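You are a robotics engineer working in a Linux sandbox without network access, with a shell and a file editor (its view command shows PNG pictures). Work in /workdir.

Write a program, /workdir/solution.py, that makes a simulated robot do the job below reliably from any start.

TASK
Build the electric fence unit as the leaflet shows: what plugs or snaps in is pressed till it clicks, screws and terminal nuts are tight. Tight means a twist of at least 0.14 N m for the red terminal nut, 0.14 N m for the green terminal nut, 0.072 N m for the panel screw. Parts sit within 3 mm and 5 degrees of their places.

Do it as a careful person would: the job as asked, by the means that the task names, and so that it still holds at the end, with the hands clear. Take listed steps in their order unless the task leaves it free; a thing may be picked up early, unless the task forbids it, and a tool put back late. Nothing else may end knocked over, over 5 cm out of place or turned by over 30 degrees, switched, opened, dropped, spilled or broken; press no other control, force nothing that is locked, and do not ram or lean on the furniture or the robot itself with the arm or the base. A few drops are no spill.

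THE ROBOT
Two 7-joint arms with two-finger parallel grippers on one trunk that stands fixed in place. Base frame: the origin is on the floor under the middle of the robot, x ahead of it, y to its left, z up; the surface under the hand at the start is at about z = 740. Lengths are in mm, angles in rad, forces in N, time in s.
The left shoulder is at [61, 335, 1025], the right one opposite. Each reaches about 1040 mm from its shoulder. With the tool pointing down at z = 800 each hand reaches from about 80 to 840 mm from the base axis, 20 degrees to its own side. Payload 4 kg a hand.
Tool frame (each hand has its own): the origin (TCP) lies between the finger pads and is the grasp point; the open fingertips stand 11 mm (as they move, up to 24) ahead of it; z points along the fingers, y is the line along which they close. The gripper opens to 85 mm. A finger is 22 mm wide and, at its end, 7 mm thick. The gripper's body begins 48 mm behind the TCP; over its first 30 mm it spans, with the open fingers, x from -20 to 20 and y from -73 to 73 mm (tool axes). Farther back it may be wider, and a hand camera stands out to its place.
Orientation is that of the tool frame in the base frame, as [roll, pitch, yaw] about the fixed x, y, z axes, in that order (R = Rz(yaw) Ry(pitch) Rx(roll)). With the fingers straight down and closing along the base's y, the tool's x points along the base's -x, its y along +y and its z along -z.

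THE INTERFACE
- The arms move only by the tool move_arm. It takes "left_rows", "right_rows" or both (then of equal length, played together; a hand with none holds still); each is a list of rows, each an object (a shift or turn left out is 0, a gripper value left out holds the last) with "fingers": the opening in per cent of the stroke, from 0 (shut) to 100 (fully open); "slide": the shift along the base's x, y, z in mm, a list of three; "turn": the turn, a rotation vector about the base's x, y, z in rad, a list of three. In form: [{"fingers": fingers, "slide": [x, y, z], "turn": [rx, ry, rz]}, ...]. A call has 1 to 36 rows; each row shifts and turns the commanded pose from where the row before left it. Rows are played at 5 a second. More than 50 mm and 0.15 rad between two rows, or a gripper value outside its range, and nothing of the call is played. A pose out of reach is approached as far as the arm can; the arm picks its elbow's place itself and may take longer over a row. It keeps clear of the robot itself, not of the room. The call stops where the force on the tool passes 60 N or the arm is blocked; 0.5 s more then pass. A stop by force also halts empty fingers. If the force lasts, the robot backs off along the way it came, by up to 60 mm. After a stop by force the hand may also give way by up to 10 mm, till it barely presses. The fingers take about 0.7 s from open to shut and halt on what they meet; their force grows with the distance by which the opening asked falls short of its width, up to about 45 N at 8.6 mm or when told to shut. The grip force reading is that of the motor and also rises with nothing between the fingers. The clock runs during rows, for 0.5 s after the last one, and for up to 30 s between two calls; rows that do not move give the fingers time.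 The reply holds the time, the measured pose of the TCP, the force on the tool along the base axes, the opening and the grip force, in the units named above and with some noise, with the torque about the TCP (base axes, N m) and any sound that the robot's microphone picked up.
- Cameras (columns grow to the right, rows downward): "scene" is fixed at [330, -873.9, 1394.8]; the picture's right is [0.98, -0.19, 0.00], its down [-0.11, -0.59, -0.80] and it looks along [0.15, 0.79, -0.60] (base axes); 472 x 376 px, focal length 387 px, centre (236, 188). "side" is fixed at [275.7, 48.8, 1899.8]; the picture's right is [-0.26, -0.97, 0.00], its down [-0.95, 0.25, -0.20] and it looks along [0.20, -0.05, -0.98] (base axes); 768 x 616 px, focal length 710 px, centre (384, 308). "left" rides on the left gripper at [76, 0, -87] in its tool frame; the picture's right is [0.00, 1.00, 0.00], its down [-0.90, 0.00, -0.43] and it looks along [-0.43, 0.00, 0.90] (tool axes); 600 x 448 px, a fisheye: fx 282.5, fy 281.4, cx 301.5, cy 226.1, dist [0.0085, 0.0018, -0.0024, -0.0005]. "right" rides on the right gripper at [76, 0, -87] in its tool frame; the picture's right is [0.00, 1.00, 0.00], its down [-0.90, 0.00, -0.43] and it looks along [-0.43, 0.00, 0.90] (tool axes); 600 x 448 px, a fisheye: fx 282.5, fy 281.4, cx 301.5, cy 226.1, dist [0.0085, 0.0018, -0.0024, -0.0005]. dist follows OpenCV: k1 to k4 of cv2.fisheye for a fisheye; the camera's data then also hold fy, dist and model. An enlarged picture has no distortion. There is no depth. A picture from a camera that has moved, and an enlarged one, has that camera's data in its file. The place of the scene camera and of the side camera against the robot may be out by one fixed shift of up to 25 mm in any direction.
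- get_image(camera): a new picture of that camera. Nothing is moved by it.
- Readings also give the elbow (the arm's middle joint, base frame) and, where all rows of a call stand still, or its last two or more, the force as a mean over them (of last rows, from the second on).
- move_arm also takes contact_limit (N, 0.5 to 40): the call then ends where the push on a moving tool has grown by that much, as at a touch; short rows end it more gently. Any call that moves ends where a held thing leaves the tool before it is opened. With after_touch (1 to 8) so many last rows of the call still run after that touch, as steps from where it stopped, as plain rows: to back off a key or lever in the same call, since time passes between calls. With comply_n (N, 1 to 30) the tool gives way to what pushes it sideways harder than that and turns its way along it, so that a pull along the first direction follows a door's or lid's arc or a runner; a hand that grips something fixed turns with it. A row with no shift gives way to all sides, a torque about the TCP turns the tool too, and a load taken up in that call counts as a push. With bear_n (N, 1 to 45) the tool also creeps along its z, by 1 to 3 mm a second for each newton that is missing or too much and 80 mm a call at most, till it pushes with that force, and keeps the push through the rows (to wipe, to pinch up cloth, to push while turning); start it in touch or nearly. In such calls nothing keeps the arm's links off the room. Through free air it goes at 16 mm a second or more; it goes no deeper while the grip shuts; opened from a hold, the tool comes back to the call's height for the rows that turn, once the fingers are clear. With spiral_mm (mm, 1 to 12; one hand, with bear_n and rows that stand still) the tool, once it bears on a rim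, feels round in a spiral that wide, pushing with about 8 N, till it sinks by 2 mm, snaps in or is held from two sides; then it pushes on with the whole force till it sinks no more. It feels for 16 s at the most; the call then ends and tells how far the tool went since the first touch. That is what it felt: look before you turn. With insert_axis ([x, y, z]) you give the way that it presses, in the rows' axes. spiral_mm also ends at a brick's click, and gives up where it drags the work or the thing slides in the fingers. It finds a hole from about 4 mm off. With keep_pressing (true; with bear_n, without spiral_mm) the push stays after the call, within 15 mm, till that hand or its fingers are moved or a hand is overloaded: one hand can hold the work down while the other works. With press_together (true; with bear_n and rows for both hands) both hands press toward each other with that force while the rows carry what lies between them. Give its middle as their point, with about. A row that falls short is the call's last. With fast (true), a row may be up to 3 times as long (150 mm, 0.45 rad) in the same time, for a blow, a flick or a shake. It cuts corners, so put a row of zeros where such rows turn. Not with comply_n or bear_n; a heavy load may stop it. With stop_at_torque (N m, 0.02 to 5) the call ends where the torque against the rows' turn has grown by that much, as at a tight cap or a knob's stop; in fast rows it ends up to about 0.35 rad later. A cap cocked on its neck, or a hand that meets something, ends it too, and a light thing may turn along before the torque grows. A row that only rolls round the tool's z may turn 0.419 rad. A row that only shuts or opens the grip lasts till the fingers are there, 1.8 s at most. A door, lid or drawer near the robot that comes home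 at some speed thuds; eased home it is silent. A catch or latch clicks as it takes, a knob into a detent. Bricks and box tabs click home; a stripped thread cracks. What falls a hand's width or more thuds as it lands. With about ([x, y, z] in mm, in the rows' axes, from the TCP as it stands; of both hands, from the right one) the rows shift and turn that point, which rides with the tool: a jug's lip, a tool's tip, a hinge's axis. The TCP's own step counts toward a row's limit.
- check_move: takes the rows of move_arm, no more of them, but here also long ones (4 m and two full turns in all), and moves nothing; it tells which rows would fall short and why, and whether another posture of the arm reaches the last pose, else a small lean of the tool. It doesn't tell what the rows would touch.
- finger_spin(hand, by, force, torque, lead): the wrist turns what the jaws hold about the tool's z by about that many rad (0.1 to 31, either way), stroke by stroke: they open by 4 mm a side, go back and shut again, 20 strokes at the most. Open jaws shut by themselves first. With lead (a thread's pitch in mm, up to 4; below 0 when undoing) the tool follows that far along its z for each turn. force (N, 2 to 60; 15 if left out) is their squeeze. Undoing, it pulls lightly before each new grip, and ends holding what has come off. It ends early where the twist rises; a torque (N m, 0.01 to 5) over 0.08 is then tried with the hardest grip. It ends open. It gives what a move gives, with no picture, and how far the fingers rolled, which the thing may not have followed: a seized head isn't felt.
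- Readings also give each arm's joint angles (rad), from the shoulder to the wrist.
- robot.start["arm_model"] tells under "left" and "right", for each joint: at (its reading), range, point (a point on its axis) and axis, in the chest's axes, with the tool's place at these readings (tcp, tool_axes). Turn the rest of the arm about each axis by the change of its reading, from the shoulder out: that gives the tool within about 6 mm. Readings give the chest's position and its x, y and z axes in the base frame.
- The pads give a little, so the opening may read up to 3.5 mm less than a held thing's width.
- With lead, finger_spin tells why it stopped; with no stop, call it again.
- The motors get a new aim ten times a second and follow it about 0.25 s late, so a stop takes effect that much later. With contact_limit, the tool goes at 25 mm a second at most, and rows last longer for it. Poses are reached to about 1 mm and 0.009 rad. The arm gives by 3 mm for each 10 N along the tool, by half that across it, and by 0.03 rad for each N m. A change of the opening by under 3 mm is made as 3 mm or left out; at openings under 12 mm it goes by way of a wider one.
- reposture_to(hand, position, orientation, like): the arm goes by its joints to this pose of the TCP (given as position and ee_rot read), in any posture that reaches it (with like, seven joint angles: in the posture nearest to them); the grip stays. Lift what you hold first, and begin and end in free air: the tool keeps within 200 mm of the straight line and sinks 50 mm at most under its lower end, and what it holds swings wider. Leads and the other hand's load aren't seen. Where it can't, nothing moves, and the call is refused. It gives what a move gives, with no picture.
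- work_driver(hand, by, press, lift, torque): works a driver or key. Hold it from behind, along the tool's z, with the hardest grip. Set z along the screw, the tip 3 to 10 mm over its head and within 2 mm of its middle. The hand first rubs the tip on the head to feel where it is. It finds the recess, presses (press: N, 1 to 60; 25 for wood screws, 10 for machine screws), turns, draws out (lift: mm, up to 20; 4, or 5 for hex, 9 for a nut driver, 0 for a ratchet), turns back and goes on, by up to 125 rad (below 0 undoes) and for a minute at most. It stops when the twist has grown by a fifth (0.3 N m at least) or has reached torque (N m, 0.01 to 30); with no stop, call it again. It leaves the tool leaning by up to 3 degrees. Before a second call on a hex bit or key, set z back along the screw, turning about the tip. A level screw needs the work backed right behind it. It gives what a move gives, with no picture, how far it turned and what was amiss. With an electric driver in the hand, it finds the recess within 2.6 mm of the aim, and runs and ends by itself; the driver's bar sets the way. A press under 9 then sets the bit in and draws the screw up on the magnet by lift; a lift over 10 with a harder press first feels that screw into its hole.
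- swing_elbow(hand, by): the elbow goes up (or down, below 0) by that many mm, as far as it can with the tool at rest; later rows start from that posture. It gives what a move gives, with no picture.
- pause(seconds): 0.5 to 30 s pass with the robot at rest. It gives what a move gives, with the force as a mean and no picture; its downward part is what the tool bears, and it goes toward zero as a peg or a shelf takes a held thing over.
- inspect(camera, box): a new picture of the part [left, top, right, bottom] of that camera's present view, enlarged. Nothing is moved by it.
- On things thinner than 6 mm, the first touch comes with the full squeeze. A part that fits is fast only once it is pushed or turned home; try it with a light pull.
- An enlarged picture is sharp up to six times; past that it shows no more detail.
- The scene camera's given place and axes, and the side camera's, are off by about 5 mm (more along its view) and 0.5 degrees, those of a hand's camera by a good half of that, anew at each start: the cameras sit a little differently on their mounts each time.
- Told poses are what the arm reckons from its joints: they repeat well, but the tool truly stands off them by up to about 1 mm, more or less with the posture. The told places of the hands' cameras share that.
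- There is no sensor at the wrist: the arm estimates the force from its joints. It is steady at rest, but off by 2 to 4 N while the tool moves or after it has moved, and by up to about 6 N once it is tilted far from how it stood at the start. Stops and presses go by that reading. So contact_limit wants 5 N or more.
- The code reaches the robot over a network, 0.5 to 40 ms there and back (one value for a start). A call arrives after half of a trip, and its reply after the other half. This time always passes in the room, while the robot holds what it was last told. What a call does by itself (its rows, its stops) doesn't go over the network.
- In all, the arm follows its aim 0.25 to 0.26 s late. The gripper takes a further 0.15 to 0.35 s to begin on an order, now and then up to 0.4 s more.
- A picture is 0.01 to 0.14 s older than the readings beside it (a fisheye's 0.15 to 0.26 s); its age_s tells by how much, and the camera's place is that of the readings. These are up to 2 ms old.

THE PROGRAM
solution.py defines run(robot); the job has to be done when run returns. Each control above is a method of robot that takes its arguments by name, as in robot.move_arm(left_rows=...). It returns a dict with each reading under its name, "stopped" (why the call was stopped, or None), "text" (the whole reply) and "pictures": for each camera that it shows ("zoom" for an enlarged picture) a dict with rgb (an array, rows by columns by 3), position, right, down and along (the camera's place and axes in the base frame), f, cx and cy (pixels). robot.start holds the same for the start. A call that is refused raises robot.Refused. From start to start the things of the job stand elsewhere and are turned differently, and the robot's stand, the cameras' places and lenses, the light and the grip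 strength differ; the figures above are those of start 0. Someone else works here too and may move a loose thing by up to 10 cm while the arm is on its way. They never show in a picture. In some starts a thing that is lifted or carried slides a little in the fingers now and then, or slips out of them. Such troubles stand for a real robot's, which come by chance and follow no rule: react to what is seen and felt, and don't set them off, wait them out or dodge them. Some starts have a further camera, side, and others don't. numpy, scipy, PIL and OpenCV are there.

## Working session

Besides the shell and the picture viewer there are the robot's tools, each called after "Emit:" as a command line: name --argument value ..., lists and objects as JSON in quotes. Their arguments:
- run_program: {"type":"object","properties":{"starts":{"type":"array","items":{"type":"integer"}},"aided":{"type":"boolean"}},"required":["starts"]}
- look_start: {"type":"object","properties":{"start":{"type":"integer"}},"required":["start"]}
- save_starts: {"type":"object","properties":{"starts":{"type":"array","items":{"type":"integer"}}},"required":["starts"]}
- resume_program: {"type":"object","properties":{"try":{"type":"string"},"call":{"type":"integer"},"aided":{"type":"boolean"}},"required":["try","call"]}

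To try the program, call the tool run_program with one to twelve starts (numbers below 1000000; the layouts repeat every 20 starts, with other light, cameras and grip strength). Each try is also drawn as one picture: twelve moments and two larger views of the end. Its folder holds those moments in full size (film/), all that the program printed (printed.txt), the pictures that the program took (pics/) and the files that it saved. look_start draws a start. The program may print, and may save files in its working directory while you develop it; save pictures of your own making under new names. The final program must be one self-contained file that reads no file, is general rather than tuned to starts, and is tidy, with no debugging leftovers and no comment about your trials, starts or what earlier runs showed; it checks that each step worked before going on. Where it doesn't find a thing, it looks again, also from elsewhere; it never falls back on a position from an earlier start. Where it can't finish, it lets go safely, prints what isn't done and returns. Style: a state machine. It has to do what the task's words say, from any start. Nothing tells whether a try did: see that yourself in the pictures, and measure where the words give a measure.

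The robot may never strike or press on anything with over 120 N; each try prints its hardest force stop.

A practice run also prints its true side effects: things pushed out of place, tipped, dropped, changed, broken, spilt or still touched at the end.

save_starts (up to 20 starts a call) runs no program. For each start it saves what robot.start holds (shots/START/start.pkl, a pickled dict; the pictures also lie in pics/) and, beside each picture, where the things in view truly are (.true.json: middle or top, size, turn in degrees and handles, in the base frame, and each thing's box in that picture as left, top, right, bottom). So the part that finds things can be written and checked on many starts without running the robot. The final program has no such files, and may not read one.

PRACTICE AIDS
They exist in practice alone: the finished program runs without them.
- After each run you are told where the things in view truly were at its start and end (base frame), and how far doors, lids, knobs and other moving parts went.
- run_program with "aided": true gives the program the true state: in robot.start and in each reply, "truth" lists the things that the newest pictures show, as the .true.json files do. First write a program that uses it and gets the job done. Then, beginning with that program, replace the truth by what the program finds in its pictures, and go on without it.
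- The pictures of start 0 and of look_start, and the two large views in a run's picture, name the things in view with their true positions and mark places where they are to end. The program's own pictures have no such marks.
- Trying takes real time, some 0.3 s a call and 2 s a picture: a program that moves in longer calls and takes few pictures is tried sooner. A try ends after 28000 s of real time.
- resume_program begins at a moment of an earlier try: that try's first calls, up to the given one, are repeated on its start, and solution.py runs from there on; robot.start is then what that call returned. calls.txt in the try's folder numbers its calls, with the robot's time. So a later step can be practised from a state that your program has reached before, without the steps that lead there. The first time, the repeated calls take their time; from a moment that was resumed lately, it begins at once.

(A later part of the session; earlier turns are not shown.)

```bash
cd /workdir; cat src/s40_arm.py; cat src/s60_bench.py
```

```text
# ----------------------------------------------------------------------------
# The arms
# ----------------------------------------------------------------------------

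POINTING_DOWN = pose(turn=(0, math.pi, 0))
WRIST_LENGTH = 309.5
UPPER_ARM, FOREARM = 420.6, 315.0
HIGHEST_ELBOW = (50.0, 417.6)
REACH = (262.0, 724.0)
STROKE = 85.0
CAMERA_PITCH = 0.445
NOMINAL_MOUNT = np.array([[0, -math.cos(CAMERA_PITCH), -math.sin(CAMERA_PITCH), 76.0],
                          [1, 0, 0, 0],
                          [0, -math.sin(CAMERA_PITCH), math.cos(CAMERA_PITCH), -87.5],
                          [0, 0, 0, 1]])
CLEAR_VIEW = (158, 4, 442, 288)


class Setback(Exception):
    """Something did not go as it should; the message says what."""


def tool_pose(position, yaw=0.0, lean=(0, 0, 0)):
    """The tool pointing down, turned by yaw (0: camera towards the robot), then leant."""
    return pose(position, lean) @ pose(turn=(0, 0, yaw)) @ POINTING_DOWN


def yaw_and_lean(T):
    """Inverse of tool_pose for the tool's orientation."""
    axis = np.array([T[1, 2], -T[0, 2], 0])
    lean = unit(axis) * math.atan2(np.linalg.norm(axis), -T[2, 2])
    return yaw_of(pose(turn=-lean) @ T @ POINTING_DOWN), lean


class Hand:
    """One arm with its gripper and camera: its last readings, and moves to absolute poses.
    `latched` tells whether the last sound at its work was that of a catch taking, not of one coming loose."""

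    def __init__(self, robot, name):
        self.robot, self.name = robot, name
        self.side = 1 if name == "left" else -1
        self.shoulder = np.array(robot.start["chest position"]) + robot.start["arm_model"][name]["point"][1]
        self.fisheye = Lens(robot.get_image(camera=name)["pictures"][name])
        self.mount = NOMINAL_MOUNT
        self.table_rgb = TABLE_RGB
        self.latched = False
        self.tangled = False
        self.read(robot.start)

    def read(self, reply):
        self.reply = reply
        self.pose = pose(reply[self.name + "_position"], Rotation.from_euler("xyz", reply[self.name + "_ee_rot"]).as_rotvec())
        self.force = np.array(reply[self.name + "_force"], float)
        self.opening = float(reply[self.name + "_grip_width"])
        self.elbow = np.array(reply[self.name + "_elbow"], float)
        joints = reply[self.name + "_joint angles"]
        self.tangled |= np.abs(joints[:5:2]).max() > 2.3 or joints[1] < -0.3 or "at its end" in reply.get("text", "")
        forearm = self.position - WRIST_LENGTH * self.pose[:3, 2] - self.elbow
        wound = math.atan2(forearm[1], forearm[0]) + self.side * (math.pi - joints[6])
        self.yaw = wound + wrap(yaw_and_lean(self.pose)[0] - wound)
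        for sound in re.findall("snap|click|pop", str(reply.get("heard"))):
            self.latched = sound != "pop"
        #D trace(self, reply)
        return reply

    @property
    def position(self):
        return self.pose[:3, 3].copy()

    def stretch(self, T):
        """Distance from the shoulder to the wrist when the tool is at T. It counts for less where the
        upper arm would stand nearly upright, as the shoulder's joints wind up there."""
        x, y, z = T[:3, 3] - WRIST_LENGTH * T[:3, 2] - self.shoulder
        room = math.dist((math.hypot(x, y), z), HIGHEST_ELBOW) - FOREARM
        return min(math.hypot(x, y, z), REACH[0] + 4 * room)

    def bearing(self, position):
        return math.atan2(position[1] - self.shoulder[1], position[0] - self.shoulder[0])

    def twist(self, T):
        """How far the last joint is from the middle of its range when the tool is at T."""
        return wrap(yaw_and_lean(T)[0] - self.bearing(T[:3, 3] - WRIST_LENGTH * T[:3, 2]) - math.pi)

    def winding(self, T):
        """T's yaw, counted so that the wrist stays within its range."""
        return self.bearing(T[:3, 3] - WRIST_LENGTH * T[:3, 2]) + self.side * math.pi + self.twist(T)

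    def can_take(self, T):
        """Whether the arm, with its elbow up, can hold the tool at T."""
        wrist = T[:3, 3] - WRIST_LENGTH * T[:3, 2] - self.shoulder
        length = np.linalg.norm(wrist)
        if not REACH[0] - 1 < self.stretch(T) < REACH[1] + 1:
            return False
        slope = math.asin(wrist[2] / length) - math.acos((FOREARM ** 2 + length ** 2 - UPPER_ARM ** 2) / (2 * FOREARM * length))
        forearm = math.cos(slope) * unit(wrist * (1, 1, 0)) + math.sin(slope) * UP
        return forearm @ T[:3, 2] > math.cos(1.9) and abs(self.twist(T)) < 2.85

    def within_reach(self, T, pivot=None, reach=REACH):
        """T, leant about a pivot (or its TCP) as far as it takes to bring the wrist within reach."""
        limit = np.clip(self.stretch(T), *reach)
        way = np.sign(self.stretch(T) - limit)
        if way == 0:
            return T
        pivot = T[:3, 3] if pivot is None else pivot
        axis = way * np.cross(unit((pivot - self.shoulder) * (1, 1, 0)), UP)
        low, high = 0.0, 1.0
        for _ in range(11):
            middle = (low + high) / 2
            beyond = way * (self.stretch(turned_about(T, pivot, middle * axis)) - limit) > 0
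            low, high = (middle, high) if beyond else (low, middle)
        return turned_about(T, pivot, high * axis)

    def path(self, start, goal, start_yaw=None, goal_yaw=None, step=45.0):
        """Poses along a straight line, with the yaw and the lean changing evenly; the shortest turn by default."""
        (yaw0, lean0), (yaw1, lean1) = yaw_and_lean(start), yaw_and_lean(goal)
        yaw0, yaw1 = (yaw0, yaw0 + wrap(yaw1 - yaw0)) if start_yaw is None else (start_yaw, goal_yaw)
        shift = goal[:3, 3] - start[:3, 3]
        stretches = (*REACH, self.stretch(start), self.stretch(goal))
        reach = (min(stretches) - 0.5, max(stretches) + 0.5)
        count = math.ceil(max(np.linalg.norm(shift) / step, math.hypot(yaw1 - yaw0, *(lean1 - lean0)) / 0.135, 1))
        return [self.within_reach(tool_pose(start[:3, 3] + s * shift, yaw0 + s * (yaw1 - yaw0), lean0 + s * (lean1 - lean0)), reach=reach)
                for s in np.arange(1, count + 1) / count]

    def rows(self, poses, longest=(48, 0.147)):
        """The rows that lead through some poses: one for each, or as many as keep its shift and its turn short enough."""
        rows = []
        for a, b in zip([self.pose, *poses], poses):
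            step = np.array([(b - a)[:3, 3], turn_between(a, b)])
            count = math.ceil(max(*np.linalg.norm(step, axis=1) / longest, 1))
            rows += [dict(zip(("slide", "turn"), (step / count).tolist())) for _ in range(count)]
        return rows

    def can_follow(self, poses):
        some = poses[::-1][::len(poses) // 36 + 1][::-1]
        return "fall short" not in self.robot.check_move(**{self.name + "_rows": self.rows(some, math.inf)})["text"]

    def play(self, poses, opening=None, rest=0, **options):
        """Goes through some poses, then stands still for `rest` rows. True where nothing cut that short."""
        rows = self.rows(poses) + [{"slide": [0, 0, 0]} for _ in range(rest)]
        if opening is not None:
            rows[0]["fingers"] = float(np.clip(100 * opening / STROKE, 0, 100))
        for first in range(0, len(rows), 36):
            reply = self.read(self.robot.move_arm(**{self.name + "_rows": rows[first:first + 36]}, **options))
            if reply["stopped"] or "out of reach" in reply["text"]:
                return False
        return True

    def go(self, poses, opening=None, **options):
        """Plays poses that must all be reached."""
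        if not self.play(poses, opening, **options):
            raise Setback(f"the {self.name} hand was stopped: {self.reply['stopped'] or 'out of reach'}")

    def column(self, T, start, end, step):
        """Poses straight over T, from one height of the TCP (left out) to another."""
        heights = np.linspace(start, end, math.ceil(abs(end - start) / step) + 1)[1:]
        reach = (min(REACH[0], self.stretch(T)) - 3, max(REACH[1], self.stretch(T)) + 3)
        return [self.within_reach(shifted(T, (z - T[2, 3]) * UP), reach=reach) for z in heights]

    def rise(self, by, step=20.0):
        self.go(self.column(self.pose, self.position[2], self.position[2] + by, step))

    def back_off(self, by):
        """Rises as far as it can, and makes room with the elbow where a joint is at its end."""
        top = self.position[2] + by
        for _ in range(3):
            if self.position[2] > top - 2 or self.play(self.column(self.pose, self.position[2], top, 12)):
                return
            self.raise_elbow()

    def descend(self, goal, slow=0.0, limit=9.0):
        """Goes straight down to a pose, gently over the last `slow` mm. False where it touches something first."""
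        top = self.position[2]
        near = min(goal[2, 3] + slow, top)
        poses = self.column(goal, top, near, 5.0) + self.column(goal, near, goal[2, 3], 1.5)
        return top < goal[2, 3] + 0.5 or self.play(poses, contact_limit=limit)

    def fly(self, goal, relief, opening=None, load=None):
        """Goes to a pose, or as near over it as is clear of the things on the table; first up, if need be.
        `load` are points of what the hand holds, in the tool's frame."""
        if self.tangled:
            self.unwind()
        widths = {round(self.opening), round(self.opening if opening is None else opening)}
        points = np.vstack([gripper_points(width)[0][::2] for width in widths] + ([] if load is None else [load]))

        def raised(T, level):
            return self.within_reach(shifted(T, max(level - T[2, 3], 0) * UP))

        def across(start, level, step):
            end = raised(goal, level)
            return self.path(start, end, self.yaw, self.winding(end), step)

        level = min(self.position[2], goal[2, 3])
        while level < TABLE + 400:
            start = raised(self.pose, level)
            lack = 10 + max(relief.over(carry(T, points), 12) for T in [start, *across(start, level, 15)])
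            if lack <= 0:
                break
            level += max(lack, 5)
        if level > self.position[2] + 1:
            self.rise(level - self.position[2], 30 if load is None else 18)
        self.go(across(self.pose, level, 45 if load is None else 30), opening, rest=2)

    def unwind(self):
        """Goes up into free air, and there into a posture in which each joint has room."""
        height = TABLE + 350
        self.back_off(height - self.position[2])
        if self.position[2] > TABLE + 250:
            self.read(self.robot.reposture_to(hand=self.name, position=[480, self.shoulder[1], height],
                                              orientation=[math.pi, 0, 0], like=[0, 0.25, 0, 1.45, 0, 1.45, 0]))
        self.tangled = False

    def press(self, force, **options):
        """Pushes straight down with this force."""
        self.play([], rest=6, bear_n=force, insert_axis=[0, 0, -1], **options)

    def spin(self, **options):
        return self.read(self.robot.finger_spin(hand=self.name, **options))

    def raise_elbow(self):
        self.read(self.robot.swing_elbow(hand=self.name, by=300))

    def trim(self, goal):
        """Brings the tool exactly over a pose nearby. The arm leaves out tiny steps, so it goes by a detour."""
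        goal = self.within_reach(shifted(goal, max(self.position[2] - goal[2, 3], 0) * UP), reach=(REACH[0] - 3, REACH[1] + 3))
        for _ in range(3):
            miss, turn = goal[:3, 3] - self.position, np.linalg.norm(turn_between(self.pose, goal))
            if np.linalg.norm(miss[:2]) < 0.7 and abs(miss[2]) < 1.5 and turn < 0.3 * DEG:
                return
            detour = turned_about(goal, goal[:3, 3], UP * (1.2 * DEG if turn > 0.15 * DEG else 0))
            self.go(self.path(self.pose, shifted(detour, (0, 1.5, 3)), step=15) + [goal], rest=2)

    def grip(self, opening):
        self.play([], opening, rest=1)
        return self.opening

    def look(self, points=None, blockers=(), box=None):
        """A picture; enlarged to a box, or to just hold `points`, if given. The arm must be at rest."""
        if points is not None:
            uv = self.fisheye.project(carry(inverse(self.pose @ self.mount), points))
            low, high = (np.clip(bound, 40, self.fisheye.size - 40) for bound in (uv.min(0), uv.max(0)))
            half = np.maximum((high - low) / 2, 40)
            box = (*np.maximum((low + high) / 2 - half, 0), *np.minimum((low + high) / 2 + half, self.fisheye.size))
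        if box is None:
            picture = self.robot.get_image(camera=self.name)["pictures"][self.name]
        else:
            picture = self.robot.inspect(camera=self.name, box=[int(v) for v in box])["pictures"]["zoom"]
        axes = np.stack([picture["right"], picture["down"], picture["along"]], 1)
        tool = pose(self.position, Rotation.from_matrix(axes @ NOMINAL_MOUNT[:3, :3].T).as_rotvec())
        table_rgb = table_colour(np.asarray(picture["rgb"]))
        self.table_rgb = self.table_rgb if table_rgb is None else table_rgb
        fingers = (gripper_model(round(self.opening), False), tool)
        return View(picture, tool @ self.mount, [*blockers, fingers], self.table_rgb, tool)

    def look_at(self, model, T, border, blockers=()):
        """An enlarged picture of a model at a pose, with a border round it."""
        corners = itertools.product(*zip(model.low - (border, border, 0), model.high + (border, border, 0)))
        return self.look(carry(T, list(corners)), blockers)

    def viewpoint(self, target, distance, twist=0.0, lean=(0, 0, 0), aside=0.16):
        """The tool's pose from which the camera has `target` in the middle of its clear view."""
        T = tool_pose((0, 0, 0), self.bearing(target) + math.pi + twist, lean)
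        sight = carry(T, NOMINAL_MOUNT[:3, 3] + distance * unit((-aside, 0, 1)))
        return self.within_reach(shifted(T, target - sight), np.asarray(target, float), (REACH[0] + 20, REACH[1] - 10))
# ----------------------------------------------------------------------------
# What stands where on the table
# ----------------------------------------------------------------------------

MAP_CORNER = np.array([0.0, -1000.0])
MAP_SHAPE = (1200, 2000)
CELL = 4
CELLS = MAP_CORNER + CELL * (np.moveaxis(np.indices((MAP_SHAPE[0] // CELL, MAP_SHAPE[1] // CELL)), 0, -1) + 0.5)


def fill_hull(image, places, value):
    """Fills the convex hull of some (column, row) places."""
    corners = np.round(8 * np.clip(places, -4000, 4000)).astype(np.int32)
    cv2.fillConvexPoly(image, cv2.convexHull(corners), value, shift=3)


def silhouettes(view):
    """For each solid that stands in a view's way: its colour, the height of its top and its pixels."""
    for model, T in view.blockers:
        for solid in model.solids:
            corners = carry(T, solid.corners)
            if view.lens.shows(view.project(corners), -300).any():
                shape = np.zeros(view.lens.size[::-1], np.uint8)
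                fill_hull(shape, view.project(corners), 1)
                yield solid.colour, corners[:, 2].max(), shape


def read_view(view):
    """For each pixel: down to which height over the table its line of sight is known to be free (255: none),
    and whether it shows something unknown."""
    ground = view.mask("ground")
    free, known = np.where(ground, 0, 255).astype(np.uint8), np.zeros(ground.shape, np.uint8)
    for colour, top, shape in silhouettes(view):
        known |= shape
        shown = (shape > 0) if colour == "any" else (shape > 0) & (view.mask(colour) | ground)
        free[shown] = np.maximum(free[shown] % 255, int(np.clip(top - TABLE, 0, 254)))
    return cv2.dilate(free, np.ones((3, 3))), (cv2.dilate(known, np.ones((7, 7))) == 0) & ~ground


def read_strays(view, kind):
    """For each pixel: 1 where it shows something stray in a kind's colours, -1 where it cannot show that kind, else 0.
    On white, grey things stand out only by being darker or bluer than what is round them, and from shadows by their edges."""
    def patch(mm):
        return np.ones((int(mm / view.mm_per_pixel(view.on_level(view.lens.centre, TABLE + RIM))) | 1,) * 2, np.uint8)

    def morph(mask, how, mm):
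        return cv2.morphologyEx(mask.astype(np.uint8), how, patch(mm)) > 0

    shell, fittings, known = np.zeros((3, *view.lens.size[::-1]), bool)
    for colour, _, shape in silhouettes(view):
        if colour == "white":
            shell |= shape > 0
        elif colour != "wood":
            near = morph(shape, cv2.MORPH_DILATE, 4)
            fittings |= near
            known |= near & (colour == "any" or view.mask(colour))
    soft = cv2.medianBlur(view.image.rgb, len(patch(2.6))).astype(np.float32) + 4
    value, tint = soft.max(2), np.log(soft[..., 2] / soft[..., 0])
    bright = view.mask("white") & (value > 0.7 * cv2.morphologyEx(value, cv2.MORPH_CLOSE, patch(34)))
    bright &= tint < np.median(np.r_[0, tint[bright & shell]]) + 0.05
    edges = (np.hypot(*view.image.slopes(1.0)).max(2) > 4) & ~fittings
    white = bright | (view.mask("white") & ~morph(edges, cv2.MORPH_DILATE, kind.size.min()))
    own, plain = view.mask(*kind.colours) & ~white, view.mask("ground") | white
    stray = morph(own & ~known & ~plain, cv2.MORPH_OPEN, 1.5)
    stray |= morph(stray, cv2.MORPH_DILATE, 7) & morph(edges, cv2.MORPH_CLOSE, 2.5) & view.mask("metal") & view.mask(*kind.colours)
    stray = ndimage.binary_fill_holes(morph(stray, cv2.MORPH_CLOSE, 4))
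    return np.where(stray, 1, np.where(plain | (known & ~own), -1, 0))


def strays(views, kind, housing):
    """(fullness, middle) for the lumps of space, in or on the unit, in which the views show something stray in a kind's
    colours. The fullness, from 0 to 1, tells how far such a lump fills that kind's size."""
    cell, readings = max(kind.size.mean() / 10, 1.5), [read_strays(view, kind) for view in views]
    x, y, z = np.arange(-95, 95, cell), np.arange(-130, 130, cell), np.arange(FLOOR, RIM + 50, cell)
    filled = np.zeros((len(x), len(y), len(z)), np.float32)
    for k, level in enumerate(z):
        points = carry(housing, np.stack(np.meshgrid(x, y, [level], indexing="ij"), -1)[:, :, 0])
        votes = np.array([reading[view.index(view.project(points))] for view, reading in zip(views, readings)])
        likely = (votes > 0).sum(0) >= 2
        votes = votes[:, likely] * np.array([view.open_to(points[likely], 1.5) for view in views])
        filled[likely, k] = ((votes > 0).sum(0) >= 2) & (votes >= 0).all(0)
    side = round(sum(solid.volume for solid in kind.model.solids) ** (1 / 3) / cell)
    fullness = ndimage.uniform_filter(filled, side, mode="constant")
    depth = ndimage.gaussian_filter(filled, side / 2, mode="constant")
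    peaks = (depth == ndimage.maximum_filter(depth, 2 * side + 1)) & (fullness > 0.25)
    return [(fullness[i, j, k], carry(housing, (x[i], y[j], z[k]))) for i, j, k in np.argwhere(peaks)]


def scan_ground(views, placed):
    """For each cell: whether it is bare green table, and how high something unknown may stand on it. An unknown
    thing is what shows in the pictures, is none of the placed things, and that no view sees past."""
    readings = [(view, *read_view(view.behind(placed))) for view in views]

    def votes(cells, z):
        points = np.column_stack([CELLS[cells], np.full(cells.sum(), z)])
        counts = np.zeros((len(points), 3), int)
        for view, free, strange in readings:
            uv = view.project(points)
            at = view.index(uv)
            counts += np.stack([view.has_colour("table", uv), free[at] < z - TABLE, strange[at]], 1) & view.lens.shows(uv)[:, None]
        maps = np.zeros((3, *cells.shape), int)
        maps[:, cells] = counts.T
        return maps

    green = (votes(np.ones(CELLS.shape[:2], bool), TABLE)[0] >= 2).astype(np.uint8)
    table = np.zeros_like(green)
    fill_hull(table, np.argwhere(cv2.morphologyEx(green, cv2.MORPH_OPEN, np.ones((5, 5))))[:, ::-1], 1)
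    heights = np.full(table.shape, TABLE, np.float32)
    cells = cv2.dilate(cv2.erode(table, np.ones((7, 7))), np.ones((1, 101))) > 0
    for z in (4, 10, 16, 22, 28, 36, 46, 58, 70, 85, 100, 115):
        _, past, strange = votes(cells, TABLE + z)
        filled = (past == 0) & (strange >= 2)
        heights[filled] = TABLE + (1.1 * z + 4 if z < 115 else 300)
        if z <= 10:
            table[strange >= np.maximum(past, 2)] = 0
        if z >= 22:
            cells = cv2.dilate(filled.astype(np.uint8), np.ones((3, 3))) > 0
    return table, np.minimum(heights, TABLE + standing_limit(heights > TABLE))


def standing_limit(footprints):
    """How high things with these footprints can stand: by their thickness, and leaning back from their fronts."""
    solid = ndimage.binary_fill_holes(ndimage.binary_closing(footprints, np.ones((3, 3))) | footprints)
    labels, count = ndimage.label(solid)
    thickness = np.r_[0, ndimage.maximum(ndimage.distance_transform_edt(solid), labels, np.arange(1, count + 1))]
    rows = np.arange(len(solid))[:, None]
    from_front = rows - np.maximum.accumulate(np.where(solid, 0, rows), 0)
    return np.minimum(20 + 2.5 * CELL * thickness[labels], 32 + 2 * CELL * from_front).astype(np.float32)


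class Relief:
    """The height of all that stands on the table, for each square millimetre, in tenths of a millimetre."""

    def __init__(self, placed, unknown):
        heights = np.full(MAP_SHAPE, 10 * TABLE, np.int16)
        pieces = [carry(T, solid.corners) for model, T in placed for solid in model.solids]
        for corners in sorted(pieces, key=lambda corners: corners[:, 2].max()):
            fill_hull(heights, (corners[:, :2] - MAP_CORNER)[:, ::-1], round(10 * corners[:, 2].max()))
        self.widened = {0: np.maximum(heights, (10 * unknown).astype(np.int16).repeat(CELL, 0).repeat(CELL, 1))}

    def over(self, points, margin):
        """How far the things within `margin` of some points stand over them, at the most."""
        if margin not in self.widened:
            disc = cv2.getStructuringElement(cv2.MORPH_ELLIPSE, (2 * margin + 1,) * 2)
            self.widened[margin] = cv2.dilate(self.widened[0], disc)
        i, j = np.clip(np.round(points[:, :2] - MAP_CORNER), 0, np.subtract(MAP_SHAPE, 1)).astype(int).T
        return float((self.widened[margin][i, j] / 10 - points[:, 2]).max())


class Part:
    """A part that lies loose. It is not `sure` while it may have fallen over unseen, and `askew` on top of other things."""

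    def __init__(self, kind, T, sure):
        self.kind, self.pose, self.sure, self.askew = kind, T, sure, False

    @property
    def middle(self):
        return carry(self.pose, self.kind.model.middle)

    @property
    def fallen(self):
        return lean_of(self.pose) > 0.5


class Bench:
    """The housing, the parts that are fitted (in its frame), the loose parts and all the rest."""

    def __init__(self):
        self.housing = None
        self.fitted = [(HOUSING, np.eye(4))]
        self.loose = []
        self.false_leads = []       # (kind, place) for where a part has been sought in vain
        self.rack = None
        self.slots = {}             # for each fuse, its pose in the rack
        self.table = np.zeros(CELLS.shape[:2], np.uint8)
        self.unknown = np.full(CELLS.shape[:2], TABLE, np.float32)
        self.clutter = np.zeros(CELLS.shape[:2], bool)

    def seat_of(self, kind):
        return next(T for other, T in self.fitted if other is kind)

    def pose_of(self, kind):
        return self.housing @ self.seat_of(kind)

    def unit(self):
        """(model, pose) for the housing and all that is fitted to it."""
        return [] if self.housing is None else [(kind.model, self.housing @ T) for kind, T in self.fitted]

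    def is_over_unit(self, point):
        return (np.abs(carry(inverse(self.housing), point)[:2]) < (90, 125)).all()

    def placed(self, without=None):
        """(model, pose) for all the known things."""
        loose = [(part.kind.model, part.pose) for part in self.loose if part is not without]
        return self.unit() + loose + ([] if self.rack is None else [(RACK, self.rack)])

    def around(self, part):
        """The known things that may hide a part."""
        return [(model, T) for model, T in self.placed(part) if model.gap(carry(inverse(T), [part.middle]))[0] < 100]

    def relief(self, without=None, caution=1.0):
        """The relief without one loose part. The heights of the unknown things are upper bounds;
        for the low ones among them, `caution` is the share of that bound to reckon with."""
        labels, _ = ndimage.label(self.unknown > TABLE)
        tall = np.isin(labels, labels[self.unknown > TABLE + 130])
        return Relief(self.placed(without), TABLE + (self.unknown - TABLE) * np.where(tall, 1, caution))

    def doubt(self, point):
        """What speaks against a sighting where something else has stood from the start."""
        i, j = np.clip((point[:2] - MAP_CORNER) // CELL, 0, np.subtract(self.clutter.shape, 1)).astype(int)
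        return 0.2 * self.clutter[i, j]

    def note_fitted(self, part, step):
        """Counts a part as one with the unit from now on. The panel hides all that was fitted before it."""
        seat = self.seat_of(step.parent) @ step.seat
        self.fitted = [*self.fitted[:1 if part.kind is PANEL else None], (part.kind, seat)]
        self.loose.remove(part)

    def give_up(self, part):
        self.loose.remove(part)
        self.false_leads.append((part.kind, part.middle))

    def find_parts(self, views, wanted, fallen, lost_at=None):
        """Adds the missing parts that show in the views. `wanted` lists a kind for each part that is yet to be fitted.
        Of several sightings it takes those that are clear, have not proved false, and lie near where the part was lost."""
        def missing(kind):
            return wanted.count(kind) > sum(part.kind is kind for part in self.loose)

        def promise(score, part):
            in_vain = sum(kind is part.kind and np.linalg.norm(place - part.middle) < 15 for kind, place in self.false_leads)
            return score - 0.3 * in_vain - (0 if lost_at is None else np.linalg.norm((part.middle - lost_at)[:2]) / 1000)

        views = [view.behind(self.unit()) for view in views]
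        if missing(PANEL):
            T, share = find_white_box(views, PANEL.model, (178, 248), PANEL_TOP)
            if share > 0.4:
                self.loose.append(Part(PANEL, T, True))
        views = [view.behind([(PANEL.model, part.pose) for part in self.loose if part.kind is PANEL]) for view in views]
        kinds = [kind for kind in dict.fromkeys(wanted) if missing(kind) and kind is not PANEL]
        found = sightings(views, kinds, fallen)
        for kind in kinds if fallen else ():
            found += [(0.2 + fullness / 2, kind, pose(middle - kind.model.middle)) for fullness, middle in strays(views, kind, self.housing)]
        found = [(score - self.doubt(carry(T, kind.model.middle)), Part(kind, T, not fallen)) for score, kind, T in found]
        for score, part in sorted(found, key=lambda one: -promise(*one)):
            taken = not self.is_over_unit(part.middle) and any(model.gap(carry(inverse(T), [part.middle]))[0] < 2.5 for model, T in self.placed())
            #D note('sighting', part.kind.name, part.middle, round(lean_of(part.pose) / DEG), round(score, 2), 'doubt', self.doubt(part.middle), 'promise', round(promise(score, part), 2), 'taken' if taken else '') if fallen else None
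            if score > 0.3 and missing(part.kind) and not taken:
                self.loose.append(part)
                #D note('stock', part.kind.name, part.pose[:3, 3], round(yaw_of(part.pose) / DEG), round(lean_of(part.pose) / DEG), round(score, 2))
        self.note_slots()

    def note_slots(self):
        """Notes where the fuses stand in their rack, and so the rack."""
        for part in self.loose:
            if part.kind.stand and part.sure and not (part.fallen or part.askew):
                self.slots[part.kind] = part.pose
        if YELLOW_FUSE in self.slots:
            self.rack = shifted(self.slots[YELLOW_FUSE], -RACK_SLOT * UP)

    def take_stock(self, views, wide_views, wanted):
        """Notes all that a survey's views show. Once the table has been surveyed, parts may also have fallen over."""
        for part in list(self.loose):
            if part.kind is PANEL or examine([view.behind(self.unit()) for view in views], part.kind, part.pose)[1] < 0.3:
                self.loose.remove(part)
        again = self.table.any()
        self.find_parts(views, wanted, again)
        self.table, self.unknown = scan_ground(views + wide_views, self.placed())
        if not again:
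            self.clutter = ndimage.binary_dilation((self.unknown > TABLE) | (ndimage.binary_fill_holes(self.table) > self.table))

    def free_spots(self, relief, radius):
        """(place, room) for places on the green table that have more room round them than `radius`."""
        clear = (relief.widened[0][::CELL, ::CELL] <= 10 * (TABLE + 1)) & (self.table > 0)
        room = CELL * cv2.distanceTransform(clear.astype(np.uint8), cv2.DIST_L2, 3)[::5, ::5]
        return list(zip(CELLS[::5, ::5][room > radius], room[room > radius]))
```

```bash
cd /workdir; sed -n 285,330p src/s80_job.py; cat src/s25_kit.py; cat dev/drops.py; cat dev/dbg.py; cat dev/build.py
```

```text
            if abs(evidence) > 6:
                break
        if evidence < 0 or evidence == 0 and self.progress.takes % 2:
            part.pose = part.pose @ flat_pose(0, 0, 0, math.pi / 2)
        return self.prepare

    def prepare(self):
        """Chooses the hand and the grasp."""
        part, progress = self.part, self.progress
        if progress.takes >= MOST_TAKES:
            print(f"The {part.kind.name} does not go to its seat.")
            return self.stop

        def dislike(hand, grasp):
            return 0.5 * (hand is not self.hand) + 2 * sum(grasp.is_like(other) for other in progress.failed_grasps)

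        tumble = part.fallen and not part.askew and progress.asides > 0
        for plan in plans_for(self.hands, self.bench, part, self.todo[0], dislike, progress.setbacks > 1, tumble):
            if self.use(plan.hand).can_follow(plan.route()):
                self.plan, self.offset = plan, inverse(self.seat_pose(plan.step)) @ plan.goal
                #D note('  plan', plan.hand.name, 'direct' if plan.step.parent else f'via {plan.goal[:2, 3]} tilt {lean_of(plan.goal) / DEG:.0f}', 'rough' * plan.grasp.rough, 'cost', round(plan.cost, 1), 'grasp', round(plan.grasp.cost, 1), plan.grasp.width, 'lean', yaw_and_lean(plan.start @ plan.grasp.tool)[1] / DEG, yaw_and_lean(plan.goal @ plan.grasp.tool)[1] / DEG)
                return self.approach
            #D note('  cannot follow', plan.hand.name, round(plan.cost, 1))
        raise Setback(f"no hand can take the {part.kind.name} to its seat")

    def approach(self):
        """Brings the open fingers over the part, looks once more, and lowers them round it."""
        hand, part, plan, kind = self.hand, self.part, self.plan, self.part.kind
        if kind is PANEL:
            view = self.view_housing(290, hand.twist(plan.goal @ plan.grasp.tool))
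            T, share = fit_pose([view.behind([(PANEL.model, part.pose)])], HOUSING.model, self.bench.housing, (2, 2, 0.5, 0.002, 0.002, 0.01), 2.0)
            self.bench.housing = T if share > 0.4 else self.bench.housing
        tool = plan.start @ plan.grasp.tool
        top = carry(part.pose, kind.model.corners)[:, 2].max()
        hover = shifted(tool, (top + 30 + tip_length(plan.grasp.width) - tool[2, 3]) * UP)
        hand.fly(hover, self.relief, opening_for(tool, plan.grasp.width, OPEN_TO_TAKE))
        view = hand.look_at(kind.model, part.pose, 15, self.bench.around(part))
        shown = view.open_to(carry(part.pose, kind.model.corners)).mean()
        if shown > 0.5 and not part.askew:
            T, score = examine([view], kind, plan.start, 3.0)
            #D note('  hover', (T - plan.start)[:3, 3], round(wrap(yaw_of(T) - yaw_of(plan.start)) / DEG, 1), round(score, 2)); keep(self, 'hover', [view], [(kind.model, T)])
            if score < 0.28:
                raise Setback(f"the {kind.name} is no longer where it was")
            plan.start = slid_to(plan.start, T, kind.model.middle)
            tool = plan.start @ plan.grasp.tool
        #D else: note('  hidden', round(shown, 2)); keep(self, 'hidden', [view], [(kind.model, plan.start)])
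class Grip:
    """A way to hold a part: the heading of the closing line, the width between the pads, the point
    that they must cover, and how far past that point the fingertips may reach, the best first."""

    def __init__(self, heading, width, height, depths, at=(0, 0)):
        self.heading, self.width, self.depths = heading, width, depths
        self.point = (*at, height)


def tipped(model, heading, tilt, T=np.eye(4)):
    """The pose of a model that is tipped from T towards a heading, and touches the table."""
    T = pose(turn=tilt * np.array([-math.sin(heading), math.cos(heading), 0])) @ T
    return shifted(T, (TABLE - carry(T, model.corners)[:, 2].min()) * UP)


def fallen_poses(model, headings):
    """The poses in which a model may lie on the table, tipped over towards these headings; the most upright first."""
    centre = np.average([solid.corners.mean(0) for solid in model.solids], 0, [solid.volume for solid in model.solids])
    poses = {}
    for heading in headings:
        plane = np.array([(math.cos(heading), math.sin(heading), 0), UP])
        hull = ConvexHull(model.corners @ plane.T)
        for (a, b), (outward, upward, _) in zip(hull.points[hull.simplices], hull.equations):
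            tilt, length = abs(math.atan2(outward, -upward)), np.linalg.norm(b - a)
            if tilt > 0.5 and length > 3.5 and -1.5 < (plane @ centre - a) @ (b - a) / length < length + 1.5:
                poses[round(tilt / 0.26), heading * (tilt < 3)] = tipped(model, heading, tilt)
    return sorted(poses.values(), key=lean_of)


class Kind:
    """A kind of part. `symmetry` is how often it is the same in a full turn; 0 for a round one. `waist` is the
    height at which to hold it once it has fallen over, and `stand` how high over the table it stands before that."""

    def __init__(self, name, model, symmetry, grips=(), waist=None, stand=0.0):
        self.name, self.model, self.symmetry, self.grips, self.waist, self.stand = name, model, symmetry, grips, waist, stand
        self.colours = sorted({solid.colour for solid in model.solids} - {"any"})
        self.size = model.high - model.low
        self.turns = [flat_pose(0, 0, 0, yaw) for yaw in np.linspace(0, 2 * math.pi, symmetry or 24, endpoint=False)]
        self.headings = () if waist is None else (X, Y) if symmetry else (X,)
        self.rests = [flat_pose(0, 0, TABLE + stand), *fallen_poses(model, self.headings)]

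    def attitudes(self):
        """Poses that cover all the ways in which a part may lie askew. One that is too flat to fall over only slants."""
        if not self.headings:
            return [tipped(self.model, k * math.pi / 3, 0.25 * (k > 0)) for k in range(7)]
        return [tipped(self.model, heading, k * math.pi / 8) for heading in self.headings for k in range(9) if k % 8 or heading == X]

    def yaws(self, T, step):
        """The turns about the upright, `step` apart, that make a difference to a part that rests like T."""
        symmetry = self.symmetry if abs(T[2, 2]) > 0.99 else 1
        return np.arange(0, 2 * math.pi / symmetry - 0.01, step) if symmetry else (0.0,)


X, Y = 0.0, math.pi / 2
HOUSING = Kind("housing", housing_model(), 1)
TRANSFORMER = Kind("transformer", block_model(44, 50, 52.7, 3, "red", 16.5, 29.8, [box(44.1, 17.6, 0, 53.9, "black")]), 2,
                   [Grip(X, 44, 45, (8, 5, 2)), Grip(Y, 50, 45, (8, 5, 2))], 27)
CAPACITOR = Kind("capacitor", block_model(30, 54, 48, 3.6, "blue", 17.8, 27), 2,
                 [Grip(X, 30, 41, (7, 4, 1.5)), Grip(Y, 54, 41, (7, 4, 1.5))], 24)
BATTERY = Kind("battery", block_model(38, 70, 54, 6, "green", 23, 31.2), 2,
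               [Grip(X, 38, 44, (7, 4, 1.5)), Grip(Y, 70, 44, (7, 4, 1.5))], 27)
BOARD = Kind("board", board_model(), 1, [Grip(X, 28, 24, (7, 4), (0, 2.9))])
SIREN = Kind("siren", siren_model(), 0, [Grip(X, 41.8, 30, (5, 3, 1.5))], 18)
RELAY = Kind("relay", relay_model(), 2, [Grip(X, 22, 22, (7, 3)), Grip(Y, 22, 22, (7, 3))], 18)
RED_FUSE = Kind("red fuse", fuse_model("red"), 2, [Grip(X, 19, 16, (5, 2.5))], 18, RACK_SLOT)
YELLOW_FUSE = Kind("yellow fuse", fuse_model("yellow"), 2, [Grip(X, 19, 16, (5, 2.5))], 18, RACK_SLOT)
PANEL = Kind("panel", panel_model(), 1, [Grip(X, 16, 47, (12,))])
SCREW = Kind("screw", screw_model(), 0, [Grip(X, 9, 13.2, (2.7,))], 13.2)
ROCKER_GRIPS = [Grip(X, 24, 16.5, (2.7, 1.8)), Grip(Y, 18, 16.5, (2.7, 1.8))]
RED_ROCKER = Kind("red rocker", rocker_model("red"), 2, ROCKER_GRIPS, 15.4)
BLACK_ROCKER = Kind("black rocker", rocker_model("black"), 2, ROCKER_GRIPS, 15.4)
KNOB = Kind("knob", knob_model(), 0, [Grip(X, 22.2, 11, (6, 3))], 9)
LAMP = Kind("lamp", lamp_model(), 0, [Grip(X, 15, 20, (4, 2))], 13)
DISPLAY = Kind("display", display_model(), 2, [Grip(X, 28, 17, (4, 2.5, 1)), Grip(Y, 50, 17, (4, 2.5, 1))], 15)
RED_NUT = Kind("red nut", nut_model("red"), 0, [Grip(X, 25.8, 14, (6, 3))], 12)
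GREEN_NUT = Kind("green nut", nut_model("green"), 0, [Grip(X, 25.8, 14, (6, 3))], 12)


class Thread:
    """A thread's pitch, its length from the first touch to tight, and the twist to tighten it to."""

    def __init__(self, pitch, length, torque):
        self.pitch, self.length, self.torque = pitch, length, torque
        self.angle = 2 * math.pi * length / pitch

    def left_after(self, angle):
        return self.length * max(1 - angle / self.angle, 0)


class Step:
    """A part and its seat on its parent, where it rests, snaps in or is screwed on. The heights count from the seat:
    where it may first touch (`entry`), where it is lined up (`hover`), where it may be let go. `steepest` is how
    many degrees the tool may lean there. In a `narrow` seat the knuckles may brush the wall as they open."""

    def __init__(self, kind, parent, seat, entry, hover, let_go=(0,), steepest=32, narrow=False, snaps=False, thread=None):
        self.kind, self.parent, self.seat, self.narrow = kind, parent, seat, narrow
        self.entry, self.hover, self.steepest, self.snaps, self.thread = entry, hover, steepest, snaps, thread
        self.let_go = (thread.length, thread.length + 3) if thread else let_go


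SOCKET = SOCKET_TOP - 7
STEPS = (
    Step(TRANSFORMER, HOUSING, flat_pose(40, -72, FLOOR), 13, 85, (0, 5)),
    Step(CAPACITOR, HOUSING, flat_pose(40, -5, FLOOR), 13, 85, (0, 5)),
    Step(BATTERY, HOUSING, flat_pose(40, 68, FLOOR), 13, 85, (0, 5)),
    Step(BOARD, HOUSING, flat_pose(-40, 35, BOARD_SEAT), 6, 67),
    Step(SIREN, HOUSING, flat_pose(-40, -68, FLOOR), 13, 85, (0, 6)),
    Step(RELAY, BOARD, flat_pose(0, 33.9, SOCKET), 7, 35, steepest=15, snaps=True),
    Step(RED_FUSE, BOARD, flat_pose(0, -22, SOCKET), 7, 35, narrow=True, snaps=True),
    Step(YELLOW_FUSE, BOARD, flat_pose(0, -43, SOCKET), 7, 35, narrow=True, snaps=True),
    Step(PANEL, HOUSING, flat_pose(0, 0, RIM + 3 - PANEL_TOP), 15, 33),
    *(Step(SCREW, PANEL, flat_pose(*at, PANEL_TOP - 12), 12, 30, steepest=48, thread=Thread(0.8, 5.2, 0.105)) for at in POSTS),
    *(Step(BLACK_ROCKER if k else RED_ROCKER, PANEL, flat_pose(*at, PANEL_TOP - 13), 13, 30, (0, 1.5, 3), 15, snaps=True)
      for k, at in enumerate(ROCKER_HOLES)),
    Step(KNOB, PANEL, flat_pose(-52, -46, PANEL_TOP + 2.5), 18, 33, steepest=15, snaps=True),
    Step(LAMP, PANEL, flat_pose(-52, -94, PANEL_TOP - 11), 11, 28, steepest=15, snaps=True),
    Step(DISPLAY, PANEL, flat_pose(52, 62, PANEL_TOP - 12), 12, 30, steepest=15, snaps=True),
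    *(Step(kind, PANEL, flat_pose(*STUDS[colour], PANEL_TOP + 5.3), 15, 31, thread=Thread(1.0, 5.7, 0.3))
      for kind, colour in ((RED_NUT, "red"), (GREEN_NUT, "green"))),
)
# deliberate drops, to practise the recovery
MODES = {(590, -50): 'panel', (540, -50): 'panel', (540, 0): 0, (640, 50): 2, (690, 50): 4, (640, 100): 6,
         (690, -50): 'T1', (590, 100): 'T1', (540, 150): 'T2', (640, 150): 'T2'}
LIMIT = 1350
_X = dict(mode=None, truth={})
_choose, _carry, _search, _look = Job.choose, Job.carry, Job.search, Hand.look
def choose(self):
    if _X['mode'] is None:
        c = self.bench.housing[:2, 3]
        _X['mode'] = m = MODES[min(MODES, key=lambda k: np.linalg.norm(c - k))]
        _X['rng'] = np.random.default_rng(int(abs(c[0] * 1000)))
        rng = _X['rng']
        if m in ('panel', 'T2'):
            rest = [self.todo[9:][i] for i in rng.permutation(11)]
            self.todo = [self.todo[8]] + rest
        elif m == 'T1':
            first = [self.todo[i] for i in ((3, 6, 5, 7, 4, 0, 1, 2, 8) if c[1] < 0 else (0, 1, 2, 3, 7, 5, 6, 4, 8))]
            self.todo = first
        else:
            self.todo = [s for s in self.todo[:9] if m > 3 or s.parent is not BOARD]
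        note('MODE', m)
    if _D['t'] > LIMIT: return None
    return _choose(self)
def _inside(job, p, more): 
    q = carry(inverse(job.bench.housing), p); return abs(q[0]) < 85 + more and abs(q[1]) < 120 + more
def carry_(self):
    m, rng, hand, step = _X['mode'], _X['rng'], self.hand, self.todo[0]
    n = STEPS.index(step); over = m not in ('T1', 'T2', 'T') and (m != 'M' or rng.random() < 0.6)
    if self.progress.takes > 1 or (m in ('panel', 'T2') and n == 8) or (isinstance(m, int) and n < m): return _carry(self)
    go = hand.go; mid = carry(self.held, self.part.kind.model.middle); early = not over and rng.random() < 0.3
    def drop(poses, i):
        rows = hand.rows(poses[:i + 1]); rows[max(i - 1, 0)]['fingers'] = float(min(100, (hand.opening + 14) / 0.85))
        hand.read(self.robot.move_arm(**{hand.name + '_rows': rows})); hand.play([], rest=3); hand.grip(0)
        _X['drop'] = hand.pose @ self.held; _X['over'] = over
        note('DROP', self.part.kind.name, carry(inverse(self.bench.housing), carry(hand.pose, mid)), 'over' if over else 'table')
        raise Setback('dropped')
    def go2(poses, opening=None, **o):
        if 'rest' not in o:
            if early: drop(poses, int(rng.integers(len(poses))))
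            return go(poses, opening, **o)
        if over and rng.random() < 0.3:
            go(poses, opening, **o); drop([shifted(hand.pose, (*rng.normal(0, 1, 2), -3))], 0)
        ok = [i for i, T in enumerate(poses) if _inside(self, carry(T, mid), (0 if n != 8 else 60) if over else 15) == over]
        drop(poses, int(rng.choice(ok)) if ok else 0)
    hand.go = go2
    try: return _carry(self)
    finally: del hand.go
def _truth(job):
    t = job.robot.get_image(camera='scene').get('truth') or []
    t2 = job.robot.get_image(camera=job.hand.name).get('truth') or []
    t, t2 = (x.get('things', x) if isinstance(x, dict) else x for x in (t, t2))
    return list({(x['name'], *x['centre']): x for x in [*t, *t2]}.values())
_NAMES = {'panel': 'unit panel', 'red rocker': 'rocker', 'black rocker': 'rocker'}
def _where(job):
    kind = job.part.kind; known = [carry(T, mdl.middle) for mdl, T in job.bench.placed() if mdl.high[2] == kind.model.high[2]] + _X.setdefault('gone', [])
    c = [x for x in _truth(job) if _NAMES.get(kind.name, kind.name) in x['name'] and all(np.linalg.norm(np.array(x['centre']) - k) > 5 for k in known)]
    return min(c, key=lambda x: np.linalg.norm(np.array(x['centre']) - _X['drop'][:3, 3])) if c else None
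def search(self):
    if 'drop' not in _X: return _search(self)
    true = _where(self); note('TRUTH', true and (carry(inverse(self.bench.housing), true['centre']), true['centre'], true['yaw'], true['tilt']))
    if not _X['over'] or CLOSED:
        del _X['drop']; return _search(self)
    place = np.array([*self.part.middle[:2], TABLE]); kind = self.part.kind; b = self.bench
    hand = self.use_nearest(place); sets = {}; n0 = _D['n']
    for name, centre, dist in (('dsearch', place, 320), ('dunit', carry(b.housing, 50 * UP), 280)):
        views = []
        for x, y in SEARCH_GRID:
            hand.fly(hand.viewpoint(centre + (x, y, 0), dist), self.relief, STROKE); views.append(hand.look(box=CLEAR_VIEW))
        keep(self, name, views, b.placed())
    true = _where(self)
    if true and true['centre'][2] > 700:
        _X['gone'].append(np.array(true['centre'], float))
        part = self.part; part.pose = shifted(np.eye(4), np.array(true['centre']) - kind.model.middle)
        try:
            hand = self.use_nearest(part.middle)
            hand.fly(hand.viewpoint(part.middle, 200 + 0.7 * kind.size.max()), self.relief, STROKE)
            views = [hand.look_at(kind.model, part.pose, 20)]
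            for slant in (0.75, 1.05):
                if len(views) < 3: views += itertools.islice(self.slant_views(slant, 20), 2)
            keep(self, 'dsight', views, b.placed())
        except Setback as e: note('views failed', e)
    pickle.dump(dict(kind=kind.name, drop=_X.pop('drop'), true=true, first=n0 + 1, last=_D['n'], state=_state(self)), open(f'drop_{n0 + 1:03d}.pk', 'wb'))
    self.todo.pop(0); self.progress = Progress(); self.plan = None
    return self.choose
CLOSED = False
carry_.__name__ = 'carry'
Job.choose, Job.carry, Job.search = choose, carry_, search
import pickle, time as _time, traceback, base64, zlib
np.set_printoptions(precision=2, suppress=True, linewidth=200)
_D = dict(t=0.0, n=0, t0=_time.time())
def _log(*a):
    with open('log.txt', 'a') as f: print(*a, file=f)
def _state(job):
    b = job.bench
    return dict(housing=b.housing, fitted=[(k.name, T) for k, T in b.fitted], loose=[(p.kind.name, p.pose, p.sure) for p in b.loose], rack=b.rack, slots={k.name: T for k, T in b.slots.items()},
                table=b.table, unknown=b.unknown, clutter=b.clutter, todo=len(job.todo), hand=job.hand.name, t=_D['t'], hands={h.name: (h.mount, h.table_rgb, h.shoulder) for h in job.hands})
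def note(*a, job=None):
    _log(f"{_D['t']:.0f}", *a, *([f'[real {_time.time()-_D["t0"]:.0f} cpu {_time.process_time():.0f} MB {__import__("resource").getrusage(0).ru_maxrss//1024}]'] if job and a[1] == 'choose' else []))
    if job is not None and a[1] == 'choose':
        open(f"state_{_D['t']:06.1f}_{len(STEPS)-len(job.todo):02d}.z", 'wb').write(zlib.compress(pickle.dumps(_state(job))))
def trace(h, r):
    _D['t'] = r.get('time', _D['t'])
    extra = {k: v for k, v in r.items() if v is not None and not k.startswith(('left_', 'right_', 'chest', 'arm_')) and k not in ('text', 'pictures', 'time') and 'joints allow' not in k}
    _log(f"      ~{_D['t']:.1f}", h.name[0], h.position.round(1), 'F', h.force, 'w', h.opening, 'tw', round(h.twist(h.pose), 1), 'q', np.array(r[h.name + '_joint angles']).round(1), extra or '')
def keep(job, name, views, items):
    for v in views if job.todo else ():
        _D['n'] += 1
        f = f"v{_D['n']:03d}_{name}_{job.todo[0].kind.name.replace(' ', '')}"
        pickle.dump(dict(jpg=cv2.imencode('.jpg', v.image.rgb, [1, 96])[1], lens=vars(v.lens), tool=v.tool, camera=v.camera, table_rgb=v.image.table_rgb, opening=job.hand.opening,
                         items=[(_name(m), T) for m, T in items or []], blockers=[(_name(m), T) for m, T in v.blockers], held=job.held), open(f + '.vw', 'wb'))
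def _kinds(): return {k.name: k for k in globals().values() if isinstance(k, Kind)}
def _name(m):
    for k in _kinds().values():
        if k.model is m: return k.name
    return 'rack' if m is RACK else 'empty' if m is EMPTY_HOUSING else 'fingers'
RESUME = None
import os
if 'FAST' in globals():
    def tighten(self):
        self.progress.fast = True; return self.verify
    Job.tighten = tighten
    MOST_SETBACKS = 5
    _stop = Job.stop
    def stop(self):
        if len(self.todo) > 1 and self.todo[0].kind not in (PANEL, BOARD) and self.held is None and self.bench.housing is not None:
            note('SKIPPED', self.todo.pop(0).kind.name); self.progress = Progress()
            return self.choose
        return _stop(self)
    Job.stop = stop
def run(robot):
    try:
        if RESUME is None: return Job(robot).run()
        st = pickle.loads(zlib.decompress(base64.b64decode(RESUME))); K = _kinds()
        class R:
            def __init__(s): s.start = dict(robot.start); s.start.setdefault('arm_model', {n: {'point': [None, v[2] - np.array(robot.start['chest position'])]} for n, v in st['hands'].items()})
            def __getattr__(s, k): return getattr(robot, k)
        job = Job(R()); b = job.bench
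        b.housing, b.rack, b.table, b.unknown = st['housing'], st['rack'], st['table'], st['unknown']
        b.slots = {K[n]: T for n, T in st.get('slots', {}).items()}
        b.clutter = st.get('clutter', b.unknown > TABLE)
        b.fitted = [(K[n], T) for n, T in st['fitted']]
        for n, T, known in st['loose']: b.loose.append(Part(K[n], T, known))
        for h in job.hands:
            h.mount, h.table_rgb, _ = st['hands'][h.name]
            if h.name == st['hand']: job.hand = h
        job.todo = job.todo[len(STEPS) - st['todo']:][:RESUME_STEPS]; job.relief = b.relief(); job.state = job.choose; job.run()
    except Exception:
        _log(traceback.format_exc()); raise
"""build.py [-d] [-r STATEFILE NSTEPS] [tails]: -d enables the '#D ' lines and adds dev/dbg.py"""
import sys,glob,re,base64,os
args=sys.argv[1:]; dbg='-d' in args; args=[a for a in args if a!='-d']; tail=''
if '-r' in args:
    i=args.index('-r'); f=glob.glob(args[i+1])[0]; n=int(args[i+2]); del args[i:i+3]; dbg=True
    tail=f"\nRESUME = {base64.b64encode(open(f,'rb').read())!r}\nRESUME_STEPS = {n}\n"
    t=float(os.path.basename(f).split('_')[1]); calls=[l.split() for l in open(os.path.dirname(f)+'/calls.txt')]
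    print('resume at call',[c[0] for c in calls if c[-1] in('move_arm','swing_elbow') and float(c[1])<=t+0.06][-1])
mods=sorted(glob.glob('/workdir/src/s*.py'))
src='\n\n'.join(open(f).read().strip('\n')+'\n' for f in mods)
src=re.sub(r'(?m)^( *)#D ',r'\1',src) if dbg else re.sub(r'(?m)^ *#D .*\n','',src)
if '-f' in args: args.remove('-f'); src+='\nFAST = 1\n'
for t in (['dbg'] if dbg else [])+args: src+='\n\n'+open(f'/workdir/dev/{t}.py').read()
src+=tail
open('/workdir/solution.py','w').write(src); compile(src,'solution.py','exec'); print(len(src.splitlines()),'lines')
```

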